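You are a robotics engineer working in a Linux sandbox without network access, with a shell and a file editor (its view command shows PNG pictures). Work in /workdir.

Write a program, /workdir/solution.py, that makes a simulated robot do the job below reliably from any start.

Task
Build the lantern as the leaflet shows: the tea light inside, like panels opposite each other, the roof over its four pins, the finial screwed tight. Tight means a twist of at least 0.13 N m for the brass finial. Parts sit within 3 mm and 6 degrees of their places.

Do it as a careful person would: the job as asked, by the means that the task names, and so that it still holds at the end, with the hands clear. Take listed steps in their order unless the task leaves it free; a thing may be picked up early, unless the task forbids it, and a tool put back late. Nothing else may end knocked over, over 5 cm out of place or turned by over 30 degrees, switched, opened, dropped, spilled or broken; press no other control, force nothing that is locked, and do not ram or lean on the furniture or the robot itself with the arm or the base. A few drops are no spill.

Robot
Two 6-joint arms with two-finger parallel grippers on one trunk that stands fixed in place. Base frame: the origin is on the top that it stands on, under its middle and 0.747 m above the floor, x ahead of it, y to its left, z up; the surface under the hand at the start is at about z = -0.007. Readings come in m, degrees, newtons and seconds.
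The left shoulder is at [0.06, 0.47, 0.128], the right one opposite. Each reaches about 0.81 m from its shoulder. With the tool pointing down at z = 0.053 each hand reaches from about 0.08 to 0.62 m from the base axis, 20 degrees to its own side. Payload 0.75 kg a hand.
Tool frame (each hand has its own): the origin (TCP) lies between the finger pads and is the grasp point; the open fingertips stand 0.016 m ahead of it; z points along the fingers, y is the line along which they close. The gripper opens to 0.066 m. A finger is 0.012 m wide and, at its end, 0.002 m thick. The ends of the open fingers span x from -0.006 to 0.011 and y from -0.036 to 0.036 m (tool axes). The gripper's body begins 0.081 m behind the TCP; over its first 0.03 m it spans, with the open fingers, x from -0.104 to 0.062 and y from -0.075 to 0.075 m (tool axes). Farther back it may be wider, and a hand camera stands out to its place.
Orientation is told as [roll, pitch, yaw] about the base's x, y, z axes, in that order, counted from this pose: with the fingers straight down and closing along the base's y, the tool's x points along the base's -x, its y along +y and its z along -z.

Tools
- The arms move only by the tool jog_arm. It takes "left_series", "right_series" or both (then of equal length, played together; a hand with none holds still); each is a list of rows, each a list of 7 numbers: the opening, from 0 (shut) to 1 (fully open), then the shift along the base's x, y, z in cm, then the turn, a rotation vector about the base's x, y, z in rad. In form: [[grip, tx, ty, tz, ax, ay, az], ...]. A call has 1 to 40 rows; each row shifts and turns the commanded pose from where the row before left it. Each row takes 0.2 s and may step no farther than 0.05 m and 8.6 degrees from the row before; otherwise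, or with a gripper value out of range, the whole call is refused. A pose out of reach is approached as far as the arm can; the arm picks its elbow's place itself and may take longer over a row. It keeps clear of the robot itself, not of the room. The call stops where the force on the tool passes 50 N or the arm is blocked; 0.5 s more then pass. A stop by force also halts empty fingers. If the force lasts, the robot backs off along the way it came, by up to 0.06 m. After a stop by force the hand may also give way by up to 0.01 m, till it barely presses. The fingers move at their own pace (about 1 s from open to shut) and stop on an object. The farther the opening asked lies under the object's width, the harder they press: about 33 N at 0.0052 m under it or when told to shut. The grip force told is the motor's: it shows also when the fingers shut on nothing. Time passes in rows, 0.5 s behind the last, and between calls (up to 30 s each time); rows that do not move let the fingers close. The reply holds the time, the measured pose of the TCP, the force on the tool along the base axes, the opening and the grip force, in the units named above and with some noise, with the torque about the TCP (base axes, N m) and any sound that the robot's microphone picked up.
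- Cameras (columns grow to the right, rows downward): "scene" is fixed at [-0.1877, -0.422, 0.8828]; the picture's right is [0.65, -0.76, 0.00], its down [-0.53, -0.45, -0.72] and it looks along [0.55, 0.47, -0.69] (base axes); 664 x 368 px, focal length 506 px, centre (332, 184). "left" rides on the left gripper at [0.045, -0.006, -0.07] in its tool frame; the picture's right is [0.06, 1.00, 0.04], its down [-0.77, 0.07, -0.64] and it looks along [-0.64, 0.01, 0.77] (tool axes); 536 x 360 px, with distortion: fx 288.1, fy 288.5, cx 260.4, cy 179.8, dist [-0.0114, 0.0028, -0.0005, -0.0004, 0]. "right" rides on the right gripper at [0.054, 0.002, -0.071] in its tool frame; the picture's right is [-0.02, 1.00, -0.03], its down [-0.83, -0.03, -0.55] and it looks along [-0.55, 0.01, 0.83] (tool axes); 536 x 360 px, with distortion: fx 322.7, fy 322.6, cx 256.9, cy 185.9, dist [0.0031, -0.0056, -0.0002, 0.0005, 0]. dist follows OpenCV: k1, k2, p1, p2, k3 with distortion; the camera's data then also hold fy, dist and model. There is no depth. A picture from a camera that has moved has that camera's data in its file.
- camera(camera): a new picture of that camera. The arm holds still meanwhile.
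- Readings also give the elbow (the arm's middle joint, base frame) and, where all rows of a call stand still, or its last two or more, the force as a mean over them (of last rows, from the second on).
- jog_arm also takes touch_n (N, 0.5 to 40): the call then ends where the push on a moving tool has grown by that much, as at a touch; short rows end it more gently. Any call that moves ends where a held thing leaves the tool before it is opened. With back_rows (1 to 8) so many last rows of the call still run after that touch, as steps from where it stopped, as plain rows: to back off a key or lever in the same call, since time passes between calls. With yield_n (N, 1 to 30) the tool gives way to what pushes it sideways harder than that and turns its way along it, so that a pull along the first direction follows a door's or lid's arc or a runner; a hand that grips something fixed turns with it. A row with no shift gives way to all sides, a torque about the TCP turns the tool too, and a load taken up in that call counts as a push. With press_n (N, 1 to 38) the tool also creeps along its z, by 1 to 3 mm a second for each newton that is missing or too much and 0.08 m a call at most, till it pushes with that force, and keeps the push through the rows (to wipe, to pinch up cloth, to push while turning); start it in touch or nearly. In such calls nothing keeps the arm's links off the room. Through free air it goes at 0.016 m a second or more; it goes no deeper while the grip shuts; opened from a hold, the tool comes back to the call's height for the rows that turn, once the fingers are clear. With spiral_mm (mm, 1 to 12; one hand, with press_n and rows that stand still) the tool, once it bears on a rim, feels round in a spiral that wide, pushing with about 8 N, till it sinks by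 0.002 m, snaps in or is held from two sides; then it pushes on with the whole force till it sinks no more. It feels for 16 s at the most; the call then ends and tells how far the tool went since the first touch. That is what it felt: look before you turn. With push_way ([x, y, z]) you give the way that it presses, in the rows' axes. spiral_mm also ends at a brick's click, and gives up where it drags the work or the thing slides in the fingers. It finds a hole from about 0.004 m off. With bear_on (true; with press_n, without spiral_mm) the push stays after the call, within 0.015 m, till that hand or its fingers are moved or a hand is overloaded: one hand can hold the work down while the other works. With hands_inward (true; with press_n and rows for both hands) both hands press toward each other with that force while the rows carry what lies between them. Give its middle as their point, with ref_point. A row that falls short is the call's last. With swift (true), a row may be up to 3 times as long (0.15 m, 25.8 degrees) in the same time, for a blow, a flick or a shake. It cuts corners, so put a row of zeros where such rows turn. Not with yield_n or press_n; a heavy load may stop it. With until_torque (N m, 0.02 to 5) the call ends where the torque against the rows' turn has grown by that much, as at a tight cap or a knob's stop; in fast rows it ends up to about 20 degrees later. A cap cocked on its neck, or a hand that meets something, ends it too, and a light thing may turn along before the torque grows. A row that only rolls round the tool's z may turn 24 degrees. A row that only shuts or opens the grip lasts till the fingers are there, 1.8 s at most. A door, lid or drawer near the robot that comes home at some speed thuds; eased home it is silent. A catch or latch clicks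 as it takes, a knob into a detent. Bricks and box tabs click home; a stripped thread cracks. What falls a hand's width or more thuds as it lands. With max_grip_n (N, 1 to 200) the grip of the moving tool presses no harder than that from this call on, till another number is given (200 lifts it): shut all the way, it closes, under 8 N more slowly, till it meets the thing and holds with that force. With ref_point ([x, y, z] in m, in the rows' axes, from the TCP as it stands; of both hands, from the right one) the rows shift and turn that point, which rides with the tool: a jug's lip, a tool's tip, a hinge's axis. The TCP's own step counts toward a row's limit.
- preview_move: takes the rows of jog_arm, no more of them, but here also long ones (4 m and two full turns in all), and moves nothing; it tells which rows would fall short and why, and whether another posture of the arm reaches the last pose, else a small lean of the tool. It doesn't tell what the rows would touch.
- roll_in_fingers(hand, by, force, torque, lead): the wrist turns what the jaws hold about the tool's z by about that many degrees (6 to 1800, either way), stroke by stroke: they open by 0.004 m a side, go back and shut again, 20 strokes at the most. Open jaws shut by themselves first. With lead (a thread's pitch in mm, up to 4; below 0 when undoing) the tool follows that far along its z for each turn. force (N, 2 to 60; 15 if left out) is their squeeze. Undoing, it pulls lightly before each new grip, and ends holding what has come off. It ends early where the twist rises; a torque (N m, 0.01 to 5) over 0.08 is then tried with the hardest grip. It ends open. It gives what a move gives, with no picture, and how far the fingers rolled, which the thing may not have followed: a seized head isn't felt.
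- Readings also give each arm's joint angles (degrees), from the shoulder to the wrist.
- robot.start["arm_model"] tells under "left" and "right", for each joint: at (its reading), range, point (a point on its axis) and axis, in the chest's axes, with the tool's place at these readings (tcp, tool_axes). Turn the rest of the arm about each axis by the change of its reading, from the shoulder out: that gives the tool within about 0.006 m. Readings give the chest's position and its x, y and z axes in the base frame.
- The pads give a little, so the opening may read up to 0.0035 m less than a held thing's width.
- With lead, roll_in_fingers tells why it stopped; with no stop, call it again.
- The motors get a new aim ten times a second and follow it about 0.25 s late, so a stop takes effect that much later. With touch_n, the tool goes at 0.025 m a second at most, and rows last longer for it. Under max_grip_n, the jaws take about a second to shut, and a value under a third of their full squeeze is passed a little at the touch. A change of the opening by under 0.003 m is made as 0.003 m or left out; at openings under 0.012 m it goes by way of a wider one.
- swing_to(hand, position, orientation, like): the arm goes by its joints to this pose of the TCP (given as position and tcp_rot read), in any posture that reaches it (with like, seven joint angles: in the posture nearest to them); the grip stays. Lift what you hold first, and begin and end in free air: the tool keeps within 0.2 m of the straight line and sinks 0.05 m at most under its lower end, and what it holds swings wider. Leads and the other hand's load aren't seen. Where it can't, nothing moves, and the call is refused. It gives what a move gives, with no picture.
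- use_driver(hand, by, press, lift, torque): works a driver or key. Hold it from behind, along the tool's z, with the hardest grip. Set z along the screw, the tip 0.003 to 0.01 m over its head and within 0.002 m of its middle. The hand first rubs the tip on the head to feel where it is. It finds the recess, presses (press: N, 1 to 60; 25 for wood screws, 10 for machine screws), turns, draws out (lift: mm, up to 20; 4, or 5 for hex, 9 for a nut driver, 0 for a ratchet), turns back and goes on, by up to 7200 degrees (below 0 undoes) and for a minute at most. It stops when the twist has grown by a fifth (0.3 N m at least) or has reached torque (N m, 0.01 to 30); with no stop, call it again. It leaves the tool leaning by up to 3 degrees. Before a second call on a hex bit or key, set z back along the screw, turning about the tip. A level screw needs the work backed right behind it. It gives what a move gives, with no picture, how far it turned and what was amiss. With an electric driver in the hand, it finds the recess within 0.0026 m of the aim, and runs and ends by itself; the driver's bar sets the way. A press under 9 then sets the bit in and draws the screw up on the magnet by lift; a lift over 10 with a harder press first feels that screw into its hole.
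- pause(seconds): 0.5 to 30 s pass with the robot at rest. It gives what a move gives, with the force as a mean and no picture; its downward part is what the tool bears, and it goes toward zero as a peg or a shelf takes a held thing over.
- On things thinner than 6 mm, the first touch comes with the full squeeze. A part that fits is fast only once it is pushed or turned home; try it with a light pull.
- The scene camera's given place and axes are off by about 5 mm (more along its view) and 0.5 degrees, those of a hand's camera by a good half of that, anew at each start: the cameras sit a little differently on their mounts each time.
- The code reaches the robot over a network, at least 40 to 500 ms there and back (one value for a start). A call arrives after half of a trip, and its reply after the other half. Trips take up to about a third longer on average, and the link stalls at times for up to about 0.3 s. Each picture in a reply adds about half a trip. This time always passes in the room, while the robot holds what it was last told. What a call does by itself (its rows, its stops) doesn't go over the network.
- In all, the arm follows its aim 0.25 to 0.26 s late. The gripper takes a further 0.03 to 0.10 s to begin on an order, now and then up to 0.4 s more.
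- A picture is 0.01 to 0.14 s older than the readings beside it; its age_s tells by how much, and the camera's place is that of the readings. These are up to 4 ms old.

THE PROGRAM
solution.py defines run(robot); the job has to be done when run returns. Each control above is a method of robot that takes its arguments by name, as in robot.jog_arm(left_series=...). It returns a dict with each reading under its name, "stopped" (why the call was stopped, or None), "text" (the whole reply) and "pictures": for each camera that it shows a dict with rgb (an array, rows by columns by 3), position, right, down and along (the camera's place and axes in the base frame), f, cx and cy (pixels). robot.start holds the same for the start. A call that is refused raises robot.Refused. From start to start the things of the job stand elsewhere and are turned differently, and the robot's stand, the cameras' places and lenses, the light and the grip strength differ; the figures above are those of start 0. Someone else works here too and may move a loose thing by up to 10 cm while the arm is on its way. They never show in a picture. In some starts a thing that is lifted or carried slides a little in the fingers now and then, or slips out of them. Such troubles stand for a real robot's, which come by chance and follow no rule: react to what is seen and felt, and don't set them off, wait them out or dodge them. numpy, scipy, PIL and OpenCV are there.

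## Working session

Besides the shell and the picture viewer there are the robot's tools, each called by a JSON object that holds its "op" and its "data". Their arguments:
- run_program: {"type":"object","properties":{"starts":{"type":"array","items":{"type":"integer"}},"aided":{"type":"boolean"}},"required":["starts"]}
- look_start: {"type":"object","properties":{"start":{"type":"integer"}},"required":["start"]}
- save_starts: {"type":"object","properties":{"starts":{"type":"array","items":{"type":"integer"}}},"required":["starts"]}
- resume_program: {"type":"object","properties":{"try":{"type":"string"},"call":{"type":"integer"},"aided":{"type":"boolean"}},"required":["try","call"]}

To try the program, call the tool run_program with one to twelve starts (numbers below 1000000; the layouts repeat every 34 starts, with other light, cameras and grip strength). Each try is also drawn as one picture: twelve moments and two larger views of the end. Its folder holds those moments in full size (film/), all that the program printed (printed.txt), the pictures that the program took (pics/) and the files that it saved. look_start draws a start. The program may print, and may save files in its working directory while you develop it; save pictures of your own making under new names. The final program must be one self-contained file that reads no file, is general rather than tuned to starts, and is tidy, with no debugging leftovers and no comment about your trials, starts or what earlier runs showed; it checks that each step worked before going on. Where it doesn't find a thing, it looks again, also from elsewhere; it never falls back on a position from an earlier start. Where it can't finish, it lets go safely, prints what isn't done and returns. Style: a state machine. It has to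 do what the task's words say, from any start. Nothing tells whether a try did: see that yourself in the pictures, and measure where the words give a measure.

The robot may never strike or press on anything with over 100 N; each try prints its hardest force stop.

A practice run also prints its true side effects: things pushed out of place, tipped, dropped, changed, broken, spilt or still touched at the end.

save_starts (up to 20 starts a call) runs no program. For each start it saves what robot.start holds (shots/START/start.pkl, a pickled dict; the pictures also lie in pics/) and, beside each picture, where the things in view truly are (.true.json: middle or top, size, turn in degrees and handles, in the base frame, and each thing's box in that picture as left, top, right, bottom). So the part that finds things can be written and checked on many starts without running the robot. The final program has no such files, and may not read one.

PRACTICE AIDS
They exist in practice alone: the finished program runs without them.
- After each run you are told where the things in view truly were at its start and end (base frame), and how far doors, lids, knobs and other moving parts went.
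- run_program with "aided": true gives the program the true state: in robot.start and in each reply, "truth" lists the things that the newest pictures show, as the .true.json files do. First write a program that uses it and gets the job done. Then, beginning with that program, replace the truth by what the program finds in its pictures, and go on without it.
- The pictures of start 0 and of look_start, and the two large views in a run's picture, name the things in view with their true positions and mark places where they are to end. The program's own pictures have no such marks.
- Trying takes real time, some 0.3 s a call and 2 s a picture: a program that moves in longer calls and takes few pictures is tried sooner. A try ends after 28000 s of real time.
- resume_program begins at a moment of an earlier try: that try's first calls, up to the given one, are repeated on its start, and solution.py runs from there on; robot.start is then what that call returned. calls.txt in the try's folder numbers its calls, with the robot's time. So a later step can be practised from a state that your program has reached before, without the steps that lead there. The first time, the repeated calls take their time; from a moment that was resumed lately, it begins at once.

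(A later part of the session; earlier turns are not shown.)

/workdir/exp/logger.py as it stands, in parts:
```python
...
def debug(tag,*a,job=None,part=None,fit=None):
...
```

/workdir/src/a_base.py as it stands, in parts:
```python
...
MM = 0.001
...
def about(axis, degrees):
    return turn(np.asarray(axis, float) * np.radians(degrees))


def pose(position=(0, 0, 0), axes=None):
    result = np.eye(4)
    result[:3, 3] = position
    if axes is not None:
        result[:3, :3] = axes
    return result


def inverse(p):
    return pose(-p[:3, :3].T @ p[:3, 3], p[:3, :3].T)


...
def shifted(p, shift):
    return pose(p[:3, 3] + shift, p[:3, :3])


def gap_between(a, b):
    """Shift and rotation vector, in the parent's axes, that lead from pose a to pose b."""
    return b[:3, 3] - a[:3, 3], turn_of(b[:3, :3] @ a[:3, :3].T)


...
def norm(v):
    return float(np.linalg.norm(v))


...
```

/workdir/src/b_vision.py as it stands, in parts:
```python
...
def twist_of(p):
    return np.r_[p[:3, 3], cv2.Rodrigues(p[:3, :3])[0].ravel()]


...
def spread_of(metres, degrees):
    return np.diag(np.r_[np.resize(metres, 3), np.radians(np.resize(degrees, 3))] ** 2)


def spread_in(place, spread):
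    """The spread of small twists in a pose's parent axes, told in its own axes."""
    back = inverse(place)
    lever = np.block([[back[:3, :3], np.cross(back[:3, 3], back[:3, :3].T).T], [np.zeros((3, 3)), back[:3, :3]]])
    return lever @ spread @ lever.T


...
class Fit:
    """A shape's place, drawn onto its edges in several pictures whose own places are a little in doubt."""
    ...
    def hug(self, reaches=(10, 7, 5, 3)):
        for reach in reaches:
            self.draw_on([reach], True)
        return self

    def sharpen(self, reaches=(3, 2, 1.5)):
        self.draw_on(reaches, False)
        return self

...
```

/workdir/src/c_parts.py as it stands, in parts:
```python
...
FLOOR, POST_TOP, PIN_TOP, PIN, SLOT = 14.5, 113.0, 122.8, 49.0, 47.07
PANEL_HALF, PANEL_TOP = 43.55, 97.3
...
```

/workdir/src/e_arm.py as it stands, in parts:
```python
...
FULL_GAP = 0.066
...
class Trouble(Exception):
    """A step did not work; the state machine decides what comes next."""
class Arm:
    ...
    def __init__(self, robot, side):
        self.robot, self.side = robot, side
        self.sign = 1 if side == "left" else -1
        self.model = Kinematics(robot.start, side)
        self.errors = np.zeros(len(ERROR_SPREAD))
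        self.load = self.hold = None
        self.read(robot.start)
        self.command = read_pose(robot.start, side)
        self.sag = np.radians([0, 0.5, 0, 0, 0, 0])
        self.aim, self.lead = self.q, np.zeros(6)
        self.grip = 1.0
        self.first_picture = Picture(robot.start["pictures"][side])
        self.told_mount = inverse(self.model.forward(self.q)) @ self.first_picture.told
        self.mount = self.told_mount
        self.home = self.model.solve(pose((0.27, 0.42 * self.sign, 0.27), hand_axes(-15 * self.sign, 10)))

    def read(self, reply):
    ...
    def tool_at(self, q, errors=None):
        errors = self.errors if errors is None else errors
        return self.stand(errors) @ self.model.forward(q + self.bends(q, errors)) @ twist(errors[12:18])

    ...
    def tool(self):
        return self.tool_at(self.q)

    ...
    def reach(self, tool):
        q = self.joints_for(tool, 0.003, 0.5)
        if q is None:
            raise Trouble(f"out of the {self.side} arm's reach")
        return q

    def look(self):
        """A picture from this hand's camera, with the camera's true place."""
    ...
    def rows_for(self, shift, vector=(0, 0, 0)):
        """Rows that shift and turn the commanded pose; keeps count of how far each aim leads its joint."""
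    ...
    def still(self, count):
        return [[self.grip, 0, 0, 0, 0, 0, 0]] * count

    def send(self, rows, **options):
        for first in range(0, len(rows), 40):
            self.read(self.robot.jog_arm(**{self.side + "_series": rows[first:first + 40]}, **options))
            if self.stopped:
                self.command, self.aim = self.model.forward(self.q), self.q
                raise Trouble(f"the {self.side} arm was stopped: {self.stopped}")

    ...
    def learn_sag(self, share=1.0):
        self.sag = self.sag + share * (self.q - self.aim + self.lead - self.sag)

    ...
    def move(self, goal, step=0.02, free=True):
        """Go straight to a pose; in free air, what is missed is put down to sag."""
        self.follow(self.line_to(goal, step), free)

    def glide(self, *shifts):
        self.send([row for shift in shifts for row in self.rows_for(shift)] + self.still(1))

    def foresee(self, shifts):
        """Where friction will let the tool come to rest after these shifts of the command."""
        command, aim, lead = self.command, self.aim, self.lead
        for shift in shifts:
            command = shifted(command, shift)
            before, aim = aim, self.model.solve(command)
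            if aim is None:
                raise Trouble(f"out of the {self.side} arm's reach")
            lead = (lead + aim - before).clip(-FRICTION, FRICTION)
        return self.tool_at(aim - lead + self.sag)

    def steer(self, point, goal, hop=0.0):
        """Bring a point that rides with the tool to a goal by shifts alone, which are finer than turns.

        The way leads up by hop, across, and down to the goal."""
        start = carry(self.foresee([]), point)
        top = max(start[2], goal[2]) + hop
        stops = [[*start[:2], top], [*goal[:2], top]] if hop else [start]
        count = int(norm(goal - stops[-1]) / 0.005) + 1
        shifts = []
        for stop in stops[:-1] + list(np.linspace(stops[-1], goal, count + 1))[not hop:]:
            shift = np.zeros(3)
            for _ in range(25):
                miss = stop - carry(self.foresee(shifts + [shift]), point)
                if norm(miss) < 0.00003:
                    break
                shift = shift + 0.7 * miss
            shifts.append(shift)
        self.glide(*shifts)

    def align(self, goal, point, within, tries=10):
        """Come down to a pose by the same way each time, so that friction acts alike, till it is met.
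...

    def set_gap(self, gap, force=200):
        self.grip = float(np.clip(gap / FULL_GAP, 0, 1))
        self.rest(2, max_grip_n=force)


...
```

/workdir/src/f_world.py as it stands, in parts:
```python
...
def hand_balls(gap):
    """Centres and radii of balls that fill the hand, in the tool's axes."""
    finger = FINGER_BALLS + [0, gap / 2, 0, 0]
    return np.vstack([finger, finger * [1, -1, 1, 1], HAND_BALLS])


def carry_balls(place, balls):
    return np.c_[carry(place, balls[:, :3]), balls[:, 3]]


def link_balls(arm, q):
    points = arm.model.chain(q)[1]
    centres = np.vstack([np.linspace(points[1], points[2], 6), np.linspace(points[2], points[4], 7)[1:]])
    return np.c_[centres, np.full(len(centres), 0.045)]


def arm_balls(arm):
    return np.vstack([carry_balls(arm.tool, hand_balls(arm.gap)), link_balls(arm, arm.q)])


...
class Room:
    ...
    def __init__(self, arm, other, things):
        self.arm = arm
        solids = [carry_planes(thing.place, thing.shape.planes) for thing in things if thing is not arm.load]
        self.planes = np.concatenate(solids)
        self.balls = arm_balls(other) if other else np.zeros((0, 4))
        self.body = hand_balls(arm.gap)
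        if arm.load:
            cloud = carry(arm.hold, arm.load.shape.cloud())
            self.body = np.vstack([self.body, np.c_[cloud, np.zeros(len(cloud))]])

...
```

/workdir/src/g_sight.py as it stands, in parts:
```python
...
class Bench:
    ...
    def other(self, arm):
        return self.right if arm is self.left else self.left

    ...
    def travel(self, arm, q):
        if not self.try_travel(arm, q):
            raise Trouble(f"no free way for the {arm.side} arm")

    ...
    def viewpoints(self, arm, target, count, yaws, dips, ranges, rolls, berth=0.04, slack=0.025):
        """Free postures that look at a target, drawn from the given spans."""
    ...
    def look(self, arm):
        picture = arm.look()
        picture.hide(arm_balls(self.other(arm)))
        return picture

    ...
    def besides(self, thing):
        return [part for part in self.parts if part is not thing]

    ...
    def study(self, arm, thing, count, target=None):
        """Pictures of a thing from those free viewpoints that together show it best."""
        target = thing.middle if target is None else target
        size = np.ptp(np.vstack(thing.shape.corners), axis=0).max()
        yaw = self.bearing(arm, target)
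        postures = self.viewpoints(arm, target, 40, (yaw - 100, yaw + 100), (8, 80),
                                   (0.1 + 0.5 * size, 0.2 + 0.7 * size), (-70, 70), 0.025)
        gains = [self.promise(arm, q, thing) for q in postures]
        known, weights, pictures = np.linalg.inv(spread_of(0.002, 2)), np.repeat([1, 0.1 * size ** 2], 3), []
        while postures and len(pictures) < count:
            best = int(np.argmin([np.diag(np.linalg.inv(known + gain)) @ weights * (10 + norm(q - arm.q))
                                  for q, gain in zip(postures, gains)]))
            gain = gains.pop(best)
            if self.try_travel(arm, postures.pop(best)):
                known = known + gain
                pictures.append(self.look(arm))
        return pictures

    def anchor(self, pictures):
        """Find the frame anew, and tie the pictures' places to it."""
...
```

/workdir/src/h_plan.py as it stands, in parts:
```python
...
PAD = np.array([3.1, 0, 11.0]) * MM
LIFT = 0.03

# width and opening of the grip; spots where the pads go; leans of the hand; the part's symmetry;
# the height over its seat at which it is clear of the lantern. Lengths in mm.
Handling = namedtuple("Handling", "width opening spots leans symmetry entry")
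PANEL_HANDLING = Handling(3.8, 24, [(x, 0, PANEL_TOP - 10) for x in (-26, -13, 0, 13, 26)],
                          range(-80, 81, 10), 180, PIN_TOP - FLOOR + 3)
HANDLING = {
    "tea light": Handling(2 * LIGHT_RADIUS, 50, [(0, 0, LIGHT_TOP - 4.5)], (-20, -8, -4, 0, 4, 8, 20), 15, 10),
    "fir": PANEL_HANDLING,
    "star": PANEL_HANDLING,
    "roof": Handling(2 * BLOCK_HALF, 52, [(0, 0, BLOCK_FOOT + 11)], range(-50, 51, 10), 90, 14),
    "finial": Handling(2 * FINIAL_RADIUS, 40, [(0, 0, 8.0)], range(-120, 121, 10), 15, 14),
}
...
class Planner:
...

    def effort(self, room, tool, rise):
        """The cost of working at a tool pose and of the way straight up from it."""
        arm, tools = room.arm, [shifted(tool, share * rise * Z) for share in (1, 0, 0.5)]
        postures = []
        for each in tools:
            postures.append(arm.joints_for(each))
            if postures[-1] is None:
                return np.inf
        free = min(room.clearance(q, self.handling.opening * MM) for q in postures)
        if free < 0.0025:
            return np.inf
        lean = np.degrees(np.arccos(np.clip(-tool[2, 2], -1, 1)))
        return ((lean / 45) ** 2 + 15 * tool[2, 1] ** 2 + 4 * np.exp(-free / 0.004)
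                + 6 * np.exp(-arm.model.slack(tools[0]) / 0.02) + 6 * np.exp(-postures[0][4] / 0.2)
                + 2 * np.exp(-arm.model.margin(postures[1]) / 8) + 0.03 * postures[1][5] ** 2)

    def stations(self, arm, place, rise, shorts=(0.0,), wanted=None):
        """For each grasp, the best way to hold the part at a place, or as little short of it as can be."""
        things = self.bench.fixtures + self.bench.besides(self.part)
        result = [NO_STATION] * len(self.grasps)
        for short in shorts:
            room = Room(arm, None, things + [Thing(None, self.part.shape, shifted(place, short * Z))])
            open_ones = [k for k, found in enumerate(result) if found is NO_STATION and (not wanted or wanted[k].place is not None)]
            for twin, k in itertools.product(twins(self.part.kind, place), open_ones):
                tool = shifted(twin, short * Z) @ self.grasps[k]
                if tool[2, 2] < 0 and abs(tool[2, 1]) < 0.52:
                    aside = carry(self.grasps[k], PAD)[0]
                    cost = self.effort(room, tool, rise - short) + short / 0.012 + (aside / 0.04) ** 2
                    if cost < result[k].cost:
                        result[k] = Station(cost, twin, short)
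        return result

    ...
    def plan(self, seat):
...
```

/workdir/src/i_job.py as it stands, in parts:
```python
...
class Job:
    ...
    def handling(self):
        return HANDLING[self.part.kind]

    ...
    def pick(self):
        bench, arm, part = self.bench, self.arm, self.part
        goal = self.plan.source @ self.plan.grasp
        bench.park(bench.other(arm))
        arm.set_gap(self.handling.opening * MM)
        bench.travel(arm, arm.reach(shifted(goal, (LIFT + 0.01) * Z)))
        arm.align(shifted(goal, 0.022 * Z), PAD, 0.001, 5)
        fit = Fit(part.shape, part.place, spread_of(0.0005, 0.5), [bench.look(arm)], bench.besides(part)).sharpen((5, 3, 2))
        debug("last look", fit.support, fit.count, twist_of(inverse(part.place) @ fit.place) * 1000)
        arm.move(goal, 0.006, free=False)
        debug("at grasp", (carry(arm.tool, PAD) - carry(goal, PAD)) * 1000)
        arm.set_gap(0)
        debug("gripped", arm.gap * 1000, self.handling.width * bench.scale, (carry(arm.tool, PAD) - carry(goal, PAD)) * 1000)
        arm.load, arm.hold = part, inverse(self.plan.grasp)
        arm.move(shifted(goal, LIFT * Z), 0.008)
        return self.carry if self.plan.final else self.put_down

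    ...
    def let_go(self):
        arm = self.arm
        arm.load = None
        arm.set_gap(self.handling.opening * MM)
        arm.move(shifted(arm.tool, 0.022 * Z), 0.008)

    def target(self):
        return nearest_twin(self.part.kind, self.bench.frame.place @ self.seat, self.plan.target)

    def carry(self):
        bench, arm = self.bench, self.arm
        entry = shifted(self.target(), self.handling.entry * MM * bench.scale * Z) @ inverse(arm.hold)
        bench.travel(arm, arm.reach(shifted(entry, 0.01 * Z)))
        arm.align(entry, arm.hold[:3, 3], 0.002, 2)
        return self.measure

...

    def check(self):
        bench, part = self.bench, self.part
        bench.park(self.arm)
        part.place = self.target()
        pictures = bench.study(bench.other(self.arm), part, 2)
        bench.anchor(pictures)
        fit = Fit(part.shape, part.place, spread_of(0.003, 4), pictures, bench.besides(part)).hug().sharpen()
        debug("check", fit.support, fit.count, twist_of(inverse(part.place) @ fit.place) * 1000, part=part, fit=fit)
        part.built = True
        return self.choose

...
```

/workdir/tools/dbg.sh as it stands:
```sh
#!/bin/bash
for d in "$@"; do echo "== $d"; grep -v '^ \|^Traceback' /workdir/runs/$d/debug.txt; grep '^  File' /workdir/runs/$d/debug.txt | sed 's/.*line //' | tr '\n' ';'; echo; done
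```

```bash
cd /workdir && python3 - <<'EOF'
s=open('src/e_arm.py').read()
a=s.index("    def steer(");b=s.index("    def set_gap(")
s=s[:a]+'''    def steer(self, point, goal):
        """Bring a point that rides with the tool to a goal by shifts alone, which are finer than turns."""
        start, shifts = carry(self.foresee([]), point), []
        for stop in np.linspace(start, goal, int(norm(goal - start) / 0.005) + 2)[1:]:
            shifts.append(np.zeros(3))
            for _ in range(25):
                miss = stop - carry(self.foresee(shifts), point)
                if norm(miss) < 0.00003:
                    break
                shifts[-1] = shifts[-1] + 0.7 * miss
        self.send([row for shift in shifts for row in self.rows_for(shift)] + self.still(1))

    def settle(self, point, goal, within):
        """Steer through free air till the goal is met; the height counts less."""
        for _ in range(4):
            if norm((carry(self.tool, point) - goal) * [1, 1, 0.5]) < within:
                break
            self.steer(point, goal)
            self.learn_sag(0.7)

    def square_up(self, goal, degrees):
        """Come down to a pose from a little above it, again and again till its axes are met."""
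        for attempt in range(4):
            if attempt or self.tool[2, 3] < goal[2, 3] + 0.005:
                self.move(shifted(goal, 0.009 * Z), 0.01)
            self.move(goal, 0.005)
            if np.degrees(norm(gap_between(self.tool, goal)[1] * [0.4, 0.4, 1])) < degrees:
                break

    def lower(self, point, goal, within, push):
        """Go down to a goal, aiming lower by up to push while it is not met; tells whether it was."""
        for extra in np.arange(0, push + 1e-6, 0.0015):
            self.steer(point, goal - extra * Z)
            if carry(self.tool, point)[2] < goal[2] + within:
                return True
        return False

'''+s[b:]
a=s.index("    def glide(");b=s.index("    def foresee(")
s=s[:a]+s[b:]
s=s.replace("        self.load = self.hold = None\n","        self.load = self.hold = None\n        self.claims = []\n")
open('src/e_arm.py','w').write(s)

s=open('src/f_world.py').read()
s=s.replace('''def arm_balls(arm):
    return np.vstack([carry_balls(arm.tool, hand_balls(arm.gap)), link_balls(arm, arm.q)])''','''def arm_balls(arm, q):
    return np.vstack([carry_balls(arm.tool_at(q), hand_balls(arm.gap)), link_balls(arm, q)])''')
s=s.replace("self.balls = arm_balls(other) if other else np.zeros((0, 4))","self.balls = np.vstack([arm_balls(other, q) for q in [other.q, *other.claims]]) if other else np.zeros((0, 4))")
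open('src/f_world.py','w').write(s)

s=open('src/g_sight.py').read()
s=s.replace("arm_balls(self.other(arm))","arm_balls(self.other(arm), self.other(arm).q)")
s=s.replace('''        postures = self.viewpoints(arm, target, 40, (yaw - 100, yaw + 100), (8, 80),
                                   (0.1 + 0.5 * size, 0.2 + 0.7 * size), (-70, 70), 0.025)
''','''        postures = [q for near in (0.1 + 0.5 * size, 0.2 + 0.5 * size) for q in self.viewpoints(
            arm, target, 25, (yaw - 100, yaw + 100), (8, 80), (near, near + 0.11), (-70, 70), 0.025)]
''')
open('src/g_sight.py','w').write(s)

s=open('src/h_plan.py').read()
s=s.replace('''[(x, 0, PANEL_TOP - 10) for x in (-26, -13, 0, 13, 26)],
                          range(-80, 81, 10), 180, PIN_TOP - FLOOR + 3)''','''[(x, 0, PANEL_TOP - depth) for x in (-30, -14, 14, 30) for depth in (12, 18, 24)],
                          range(-80, 81, 10), 180, POST_TOP - FLOOR, PIN_TOP - FLOOR + 4)''')
s=s.replace("15, 10),","15, 4.8, 14),").replace("90, 14),","90, 8, 15),").replace("15, 14),","15, 10, 16),").replace("symmetry entry","symmetry mouth entry")
s=s.replace("# the height over its seat at which it is clear of the lantern.","# the heights over its seat at which it first meets the lantern and at which it is well clear.")
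s=s.replace('''                    aside = carry(self.grasps[k], PAD)[0]
                    cost = self.effort(room, tool, rise - short) + short / 0.012 + (aside / 0.04) ** 2
''','''                    aside, _, high = carry(self.grasps[k], PAD) - self.lowest * Z
                    cost = self.effort(room, tool, rise - short) + short / 0.012 + (aside / 0.03) ** 2 + high / 0.008
''').replace('''
    def effort(''','''        self.lowest = min(carry(grasp, PAD)[2] for grasp in self.grasps)

    def effort(''')
open('src/h_plan.py','w').write(s)

s=open('src/i_job.py').read()
s=s.replace('''        arm.align(shifted(goal, 0.022 * Z), PAD, 0.001, 5)
''','''        arm.square_up(shifted(goal, LIFT * Z), 0.8)
''').replace('''        arm.move(goal, 0.006, free=False)
''','''        arm.move(shifted(goal, 0.005 * Z), 0.006)
        arm.settle(PAD, carry(goal, PAD), 0.0007)
''')
a=s.index("    def carry(");b=s.index("    def check(")
s=s[:a]+'''    def level(self, height):
        """The tool pose at which the held part is so high over its seat."""
        return shifted(self.target(), height * Z) @ inverse(self.arm.hold)

    def length(self, millimetres):
        return millimetres * MM * self.bench.scale

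    def height(self):
        return self.part.place[2, 3] - self.target()[2, 3]

    def carry(self):
        entry = self.length(self.handling.entry)
        self.bench.travel(self.arm, self.arm.reach(self.level(entry + 0.009)))
        return self.measure

    def refit_hold(self, pictures, slack):
        """The best fit of the held part, which may have slid or swung between the pads."""
        arm, part = self.arm, self.part
        pads = arm.tool @ pose(PAD)
        loose = spread_of((0.004, slack, 0.004), (500 * slack, 6, 500 * slack))
        best = None
        for swing, drop in itertools.product((0, -12, 12, -25, 25), (0, 0.008, 0.016, 0.024)):
            guess = shifted(pads @ pose(axes=about(Y, swing)) @ inverse(pads) @ part.place, -drop * Z)
            fit = Fit(part.shape, guess, spread_in(inverse(pads) @ guess, loose), pictures, self.bench.besides(part))
            fit.hug().sharpen()
            if best is None or fit.support > best.support:
                best = fit
            if best.support > 0.75:
                break
        debug("hold", best.support, best.count, twist_of(inverse(part.place) @ best.place) * 1000, part=part, fit=best)
        if best.support < 0.5:
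            raise Trouble(f"the {part.kind} is not in the hand")
        return best

    def measure(self):
        bench, arm, part = self.bench, self.arm, self.part
        watcher = bench.other(arm)
        watcher.set_gap(FULL_GAP)
        arm.claims = [arm.reach(self.level(h)) for h in np.linspace(self.plan.short, self.length(self.handling.entry), 3)]
        pictures = bench.study(watcher, part, 3, part.place[:3, 3])
        bench.anchor(pictures)
        part.place = self.refit_hold(pictures, 0.002).place
        arm.hold = inverse(arm.tool) @ part.place
        return self.line_up

    def glance(self):
        """See whether the part has moved in the fingers; gives by how much."""
        bench, arm, part = self.bench, self.arm, self.part
        pictures = [bench.look(bench.other(arm))]
        bench.anchor(pictures)
        place, corners = self.refit_hold(pictures, 0.0002).place, np.vstack(part.shape.corners)
        moved = np.linalg.norm(carry(place, corners) - carry(part.place, corners), axis=1).max()
        if moved > 0.0008:
            part.place, arm.hold = place, inverse(arm.tool) @ place
        return moved

    def line_up(self):
        self.arm.square_up(self.level(self.length(self.handling.entry)), 0.35 if self.handling.symmetry >= 90 else 1)
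        debug("squared", twist_of(inverse(self.target()) @ self.part.place) * 1000)
        return self.enter if self.glance() < 0.0015 else self.line_up

    def enter(self):
        arm, mouth = self.arm, self.length(self.handling.mouth)
        point, seat = arm.hold[:3, 3], self.target()[:3, 3]
        arm.settle(point, seat + (mouth + 0.0035) * Z, 0.0006)
        debug("above", twist_of(inverse(self.target()) @ self.part.place) * 1000)
        went_in = arm.lower(point, seat + (mouth - 0.0035) * Z, 0.0012, 0.003)
        debug("pecked", went_in, twist_of(inverse(self.target()) @ self.part.place) * 1000, arm.force)
        self.glance()
        if went_in and self.height() < mouth - 0.002:
            return self.sink
        self.setbacks["enter"] += 1
        if self.setbacks["enter"] > 12:
            raise Trouble("no way in")
        return self.line_up

    def sink(self):
        arm, part = self.arm, self.part
        if part.kind == "finial":
            return self.screw
        step = np.clip(self.length(self.handling.mouth) - self.height(), 0.006, 0.016)
        height = max(self.plan.short, self.height() - step)
        last = height == self.plan.short
        went = arm.lower(PAD, carry(self.level(height), PAD), 0.001 if last else 0.003, 0.0045)
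        debug("sunk", went, height * 1000, twist_of(inverse(self.target()) @ part.place) * 1000, arm.force)
        if not went:
            raise Trouble("jam")
        if not last:
            self.glance()
            return self.sink
        self.let_go()
        return self.check

'''+s[b:]
s=s.replace("        arm.load = None\n","        arm.load, arm.claims = None, []\n").replace("shifted(arm.tool, 0.022 * Z)","shifted(arm.tool, LIFT * Z)")
open('src/i_job.py','w').write(s)
EOF
sed -i 's/^LIFT = 0.03$/LIFT = 0.036/' src/h_plan.py
python3 tools/build.py src/*.py exp/logger.py
```

```text
(no output)
```

{"op": "run_program", "data": {"starts": [3], "aided": true}}

```text
start 3: the program ran to its end; ended at 239 s after 138 calls; force stops 0; side effects: none; picture: runs/018_start3/film.png
truly, at the start (base frame, m): battery tea light middle [0.265, -0.081, 0.017], turned 128.0 degrees; fir panel middle [0.298, 0.327, 0.047], turned 98.0 degrees; fir panel middle [0.406, 0.338, 0.047], turned 92.0 degrees; star panel middle [0.399, 0.203, 0.047], turned 91.0 degrees; star panel middle [0.286, 0.203, 0.047], turned 92.0 degrees; lantern roof middle [0.383, -0.205, 0.02], turned -12.0 degrees; brass finial middle [0.272, -0.233, 0.012], turned 128.0 degrees; lantern frame middle [0.346, 0.036, 0.06], turned -88.0 degrees; lantern board middle [0.346, 0.036, 0.0], turned -88.0 degrees; lantern leaflet middle [0.613, 0.057, 0.123], turned -90.0 degrees; beeswax candle middle [0.477, -0.435, 0.045], turned -101.0 degrees
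truly, at the end (base frame, m): battery tea light middle [0.326, 0.016, 0.032], turned 175.0 degrees; fir panel middle [0.307, 0.307, 0.001], turned 95.0 degrees; fir panel middle [0.366, 0.32, 0.047], turned 95.0 degrees; star panel middle [0.402, 0.19, 0.011], turned 104.0 degrees; star panel middle [0.254, 0.179, 0.047], turned 95.0 degrees; lantern roof middle [0.376, -0.223, 0.02], turned -9.0 degrees; brass finial middle [0.269, -0.254, 0.012], turned 50.0 degrees; brass candle cup middle [0.245, -0.469, 0.018], turned -10.0 degrees; brass candle cup middle [0.325, -0.464, 0.015], turned -66.0 degrees; beeswax candle middle [0.409, -0.497, 0.045], turned -95.0 degrees; beeswax candle middle [0.477, -0.435, 0.045], turned -101.0 degrees; brass candle cup middle [0.385, -0.547, 0.015], turned -51.0 degrees; beeswax candle middle [0.479, -0.489, 0.045], turned -105.0 degrees; beeswax candle middle [0.48, -0.618, 0.045], turned -87.0 degrees; lantern board middle [0.327, 0.016, 0.0], turned -85.0 degrees; lantern frame middle [0.327, 0.016, 0.06], turned -85.0 degrees
lution.py", line 1580, in run
    state = state()
  File "solution.py", line 1626, in inspect
    raise Trouble(f"the {part.kind} is not where it was")
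<run_path>.Trouble: the fir is not where it was
```

```bash
cd /workdir && tools/dbg.sh 018_start3 | grep -v '^found\|^anchor\|state sink\|state enter\|state line' | head -120
```

```text
== 018_start3
state calibrate  call 0 t 0
state survey  call 62 t 100
state choose  call 91 t 140
state inspect tea light call 91 t 140
inspect 0.95 331 [0.7 -0.2 0.7 5.7 -0.1 -7.3]
state pick tea light call 99 t 162
last look 0.95 108 [-0.1 -0.0 0.0 -1.7 1.3 0.0]
at grasp [-0.4 -0.1 -0.8]
gripped 33.20 36.57 [-0.7 0.1 -0.8]
state carry tea light call 109 t 178
state measure tea light call 110 t 183
hold 0.88 175 [-0.4 -1.1 0.5 -11.9 3.1 0.2]
squared [0.2 0.1 14.0 3.5 -2.8 2.9]
hold 0.90 42 [-0.2 -0.0 0.0 -0.0 -0.9 -0.0]
above [-0.1 0.4 8.9 -0.0 -6.6 4.5]
pecked True [-1.1 0.8 0.3 -2.3 -10.1 4.1] [9.9 15.0 3.2]
hold 0.76 41 [0.2 -0.0 0.2 0.0 -0.3 -0.0]
sunk True 0.00 [-0.8 0.7 0.2 -4.4 -12.3 4.7] [8.7 13.3 3.2]
state check tea light call 126 t 210
check 0.70 213 [-0.3 0.1 0.7 -19.7 -11.9 -41.1]
state choose tea light call 131 t 223
state inspect fir call 131 t 223
inspect 0.32 917 [-0.9 0.6 -2.2 38.1 0.3 15.1]
<run_path>.Trouble: the fir is not where it was
1822, in run;1780, in run;1580, in run;1626, in inspect;
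```

```bash
cd /workdir && wc -l src/*.py && cat src/i_job.py
```

```text
  176 src/a_base.py
  417 src/b_vision.py
   98 src/c_parts.py
   59 src/d_fingers.py
  258 src/e_arm.py
   43 src/f2_search.py
  153 src/f_world.py
  217 src/g_sight.py
  123 src/h_plan.py
  218 src/i_job.py
 1762 total
# --------------------------------------------------------------------- job

ORDER = ["tea light", "fir", "fir", "star", "star", "roof", "finial"]


class Job:
    """The state machine. Each state is a method that gives the next state."""

    def __init__(self, robot):
        self.bench = Bench(robot)
        self.part = self.seat = self.plan = None
        self.setbacks = Counter()

    def run(self):
        state = self.calibrate
        while state:
            debug("state", state.__name__, job=self)
            state = state()

    @property
    def arm(self):
        return self.plan.arm

    @property
    def handling(self):
        return HANDLING[self.part.kind]

    def known(self, kind, built):
        return [part for part in self.bench.parts if part.kind == kind and part.built == built]

    def calibrate(self):
        self.bench.calibrate()
        return self.survey

    def survey(self):
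        bench, pictures = self.bench, []
        for arm in bench.arms[::-1]:
            bench.park(bench.other(arm))
            pictures += bench.sweep(arm, carry(bench.board, (-0.02, 0.19 * arm.sign, 0)), 0.19, 0.19, 7)
        for kind in ("roof", "star", "fir", "finial", "tea light"):
            missing = ORDER.count(kind) - sum(part.kind == kind for part in bench.parts)
            bench.find(kind, pictures, bench.board[:3, 3] - 0.04 * X, 0.22, 0.42, missing)
        bench.fixtures = trunk() + furniture(bench.board, bench.scale)
        return self.choose

    def choose(self):
        done = sum(part.built for part in self.bench.parts)
        if done == len(ORDER):
            return self.finish
        kind = ORDER[done]
        self.seat = seats_of(kind, self.bench.scale)[len(self.known(kind, True))]
        self.part = min(self.known(kind, False), key=lambda part: norm(part.middle - self.bench.frame.middle))
        return self.inspect

    def inspect(self):
        bench, part = self.bench, self.part
        arm = min(bench.arms, key=lambda arm: norm(arm.model.shoulder - part.middle))
        bench.park(bench.other(arm))
        arm.set_gap(FULL_GAP)
        pictures = bench.study(arm, part, 3)
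        fit = Fit(part.shape, part.place, spread_of(0.003, 5), pictures, bench.besides(part)).hug().sharpen()
        debug("inspect", fit.support, fit.count, twist_of(inverse(part.place) @ fit.place) * 1000)
        if fit.support < 0.55:
            raise Trouble(f"the {part.kind} is not where it was")
        part.place = fit.place
        self.plan = Planner(bench, part).plan(bench.frame.place @ self.seat)
        return self.pick

    def pick(self):
        bench, arm, part = self.bench, self.arm, self.part
        goal = self.plan.source @ self.plan.grasp
        bench.park(bench.other(arm))
        arm.set_gap(self.handling.opening * MM)
        bench.travel(arm, arm.reach(shifted(goal, (LIFT + 0.01) * Z)))
        arm.square_up(shifted(goal, LIFT * Z), 0.8)
        fit = Fit(part.shape, part.place, spread_of(0.0005, 0.5), [bench.look(arm)], bench.besides(part)).sharpen((5, 3, 2))
        debug("last look", fit.support, fit.count, twist_of(inverse(part.place) @ fit.place) * 1000)
        arm.move(shifted(goal, 0.005 * Z), 0.006)
        arm.settle(PAD, carry(goal, PAD), 0.0007)
        debug("at grasp", (carry(arm.tool, PAD) - carry(goal, PAD)) * 1000)
        arm.set_gap(0)
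        debug("gripped", arm.gap * 1000, self.handling.width * bench.scale, (carry(arm.tool, PAD) - carry(goal, PAD)) * 1000)
        arm.load, arm.hold = part, inverse(self.plan.grasp)
        arm.move(shifted(goal, LIFT * Z), 0.008)
        return self.carry if self.plan.final else self.put_down

    def put_down(self):
        bench, arm = self.bench, self.arm
        goal = self.plan.target @ inverse(arm.hold)
        bench.travel(arm, arm.reach(shifted(goal, LIFT * Z)))
        arm.move(shifted(goal, 0.01 * Z), 0.006)
        arm.move(shifted(goal, -0.001 * Z), 0.004, free=False)
        self.let_go()
        return self.inspect

    def let_go(self):
        arm = self.arm
        arm.load, arm.claims = None, []
        arm.set_gap(self.handling.opening * MM)
        arm.move(shifted(arm.tool, LIFT * Z), 0.008)

    def target(self):
        return nearest_twin(self.part.kind, self.bench.frame.place @ self.seat, self.plan.target)

    def level(self, height):
        """The tool pose at which the held part is so high over its seat."""
        return shifted(self.target(), height * Z) @ inverse(self.arm.hold)

    def length(self, millimetres):
        return millimetres * MM * self.bench.scale

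    def height(self):
        return self.part.place[2, 3] - self.target()[2, 3]

    def carry(self):
        entry = self.length(self.handling.entry)
        self.bench.travel(self.arm, self.arm.reach(self.level(entry + 0.009)))
        return self.measure

    def refit_hold(self, pictures, slack):
        """The best fit of the held part, which may have slid or swung between the pads."""
        arm, part = self.arm, self.part
        pads = arm.tool @ pose(PAD)
        loose = spread_of((0.004, slack, 0.004), (500 * slack, 6, 500 * slack))
        best = None
        for swing, drop in itertools.product((0, -12, 12, -25, 25), (0, 0.008, 0.016, 0.024)):
            guess = shifted(pads @ pose(axes=about(Y, swing)) @ inverse(pads) @ part.place, -drop * Z)
            fit = Fit(part.shape, guess, spread_in(inverse(pads) @ guess, loose), pictures, self.bench.besides(part))
            fit.hug().sharpen()
            if best is None or fit.support > best.support:
                best = fit
            if best.support > 0.75:
                break
        debug("hold", best.support, best.count, twist_of(inverse(part.place) @ best.place) * 1000, part=part, fit=best)
        if best.support < 0.5:
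            raise Trouble(f"the {part.kind} is not in the hand")
        return best

    def measure(self):
        bench, arm, part = self.bench, self.arm, self.part
        watcher = bench.other(arm)
        watcher.set_gap(FULL_GAP)
        arm.claims = [arm.reach(self.level(h)) for h in np.linspace(self.plan.short, self.length(self.handling.entry), 3)]
        pictures = bench.study(watcher, part, 3, part.place[:3, 3])
        bench.anchor(pictures)
        part.place = self.refit_hold(pictures, 0.002).place
        arm.hold = inverse(arm.tool) @ part.place
        return self.line_up

    def glance(self):
        """See whether the part has moved in the fingers; gives by how much."""
        bench, arm, part = self.bench, self.arm, self.part
        pictures = [bench.look(bench.other(arm))]
        bench.anchor(pictures)
        place, corners = self.refit_hold(pictures, 0.0002).place, np.vstack(part.shape.corners)
        moved = np.linalg.norm(carry(place, corners) - carry(part.place, corners), axis=1).max()
        if moved > 0.0008:
            part.place, arm.hold = place, inverse(arm.tool) @ place
        return moved

    def line_up(self):
        self.arm.square_up(self.level(self.length(self.handling.entry)), 0.35 if self.handling.symmetry >= 90 else 1)
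        debug("squared", twist_of(inverse(self.target()) @ self.part.place) * 1000)
        return self.enter if self.glance() < 0.0015 else self.line_up

    def enter(self):
        arm, mouth = self.arm, self.length(self.handling.mouth)
        point, seat = arm.hold[:3, 3], self.target()[:3, 3]
        arm.settle(point, seat + (mouth + 0.0035) * Z, 0.0006)
        debug("above", twist_of(inverse(self.target()) @ self.part.place) * 1000)
        went_in = arm.lower(point, seat + (mouth - 0.0035) * Z, 0.0012, 0.003)
        debug("pecked", went_in, twist_of(inverse(self.target()) @ self.part.place) * 1000, arm.force)
        self.glance()
        if went_in and self.height() < mouth - 0.002:
            return self.sink
        self.setbacks["enter"] += 1
        if self.setbacks["enter"] > 12:
            raise Trouble("no way in")
        return self.line_up

    def sink(self):
        arm, part = self.arm, self.part
        if part.kind == "finial":
            return self.screw
        step = np.clip(self.length(self.handling.mouth) - self.height(), 0.006, 0.016)
        height = max(self.plan.short, self.height() - step)
        last = height == self.plan.short
        went = arm.lower(PAD, carry(self.level(height), PAD), 0.001 if last else 0.003, 0.0045)
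        debug("sunk", went, height * 1000, twist_of(inverse(self.target()) @ part.place) * 1000, arm.force)
        if not went:
            raise Trouble("jam")
        if not last:
            self.glance()
            return self.sink
        self.let_go()
        return self.check

    def check(self):
        bench, part = self.bench, self.part
        bench.park(self.arm)
        part.place = self.target()
        pictures = bench.study(bench.other(self.arm), part, 2)
        bench.anchor(pictures)
        fit = Fit(part.shape, part.place, spread_of(0.003, 4), pictures, bench.besides(part)).hug().sharpen()
        debug("check", fit.support, fit.count, twist_of(inverse(part.place) @ fit.place) * 1000, part=part, fit=fit)
        part.built = True
        return self.choose

    def screw(self):
        return None

    def finish(self):
        for arm in self.bench.arms:
            self.bench.park(arm)


def run(robot):
    Job(robot).run()
```

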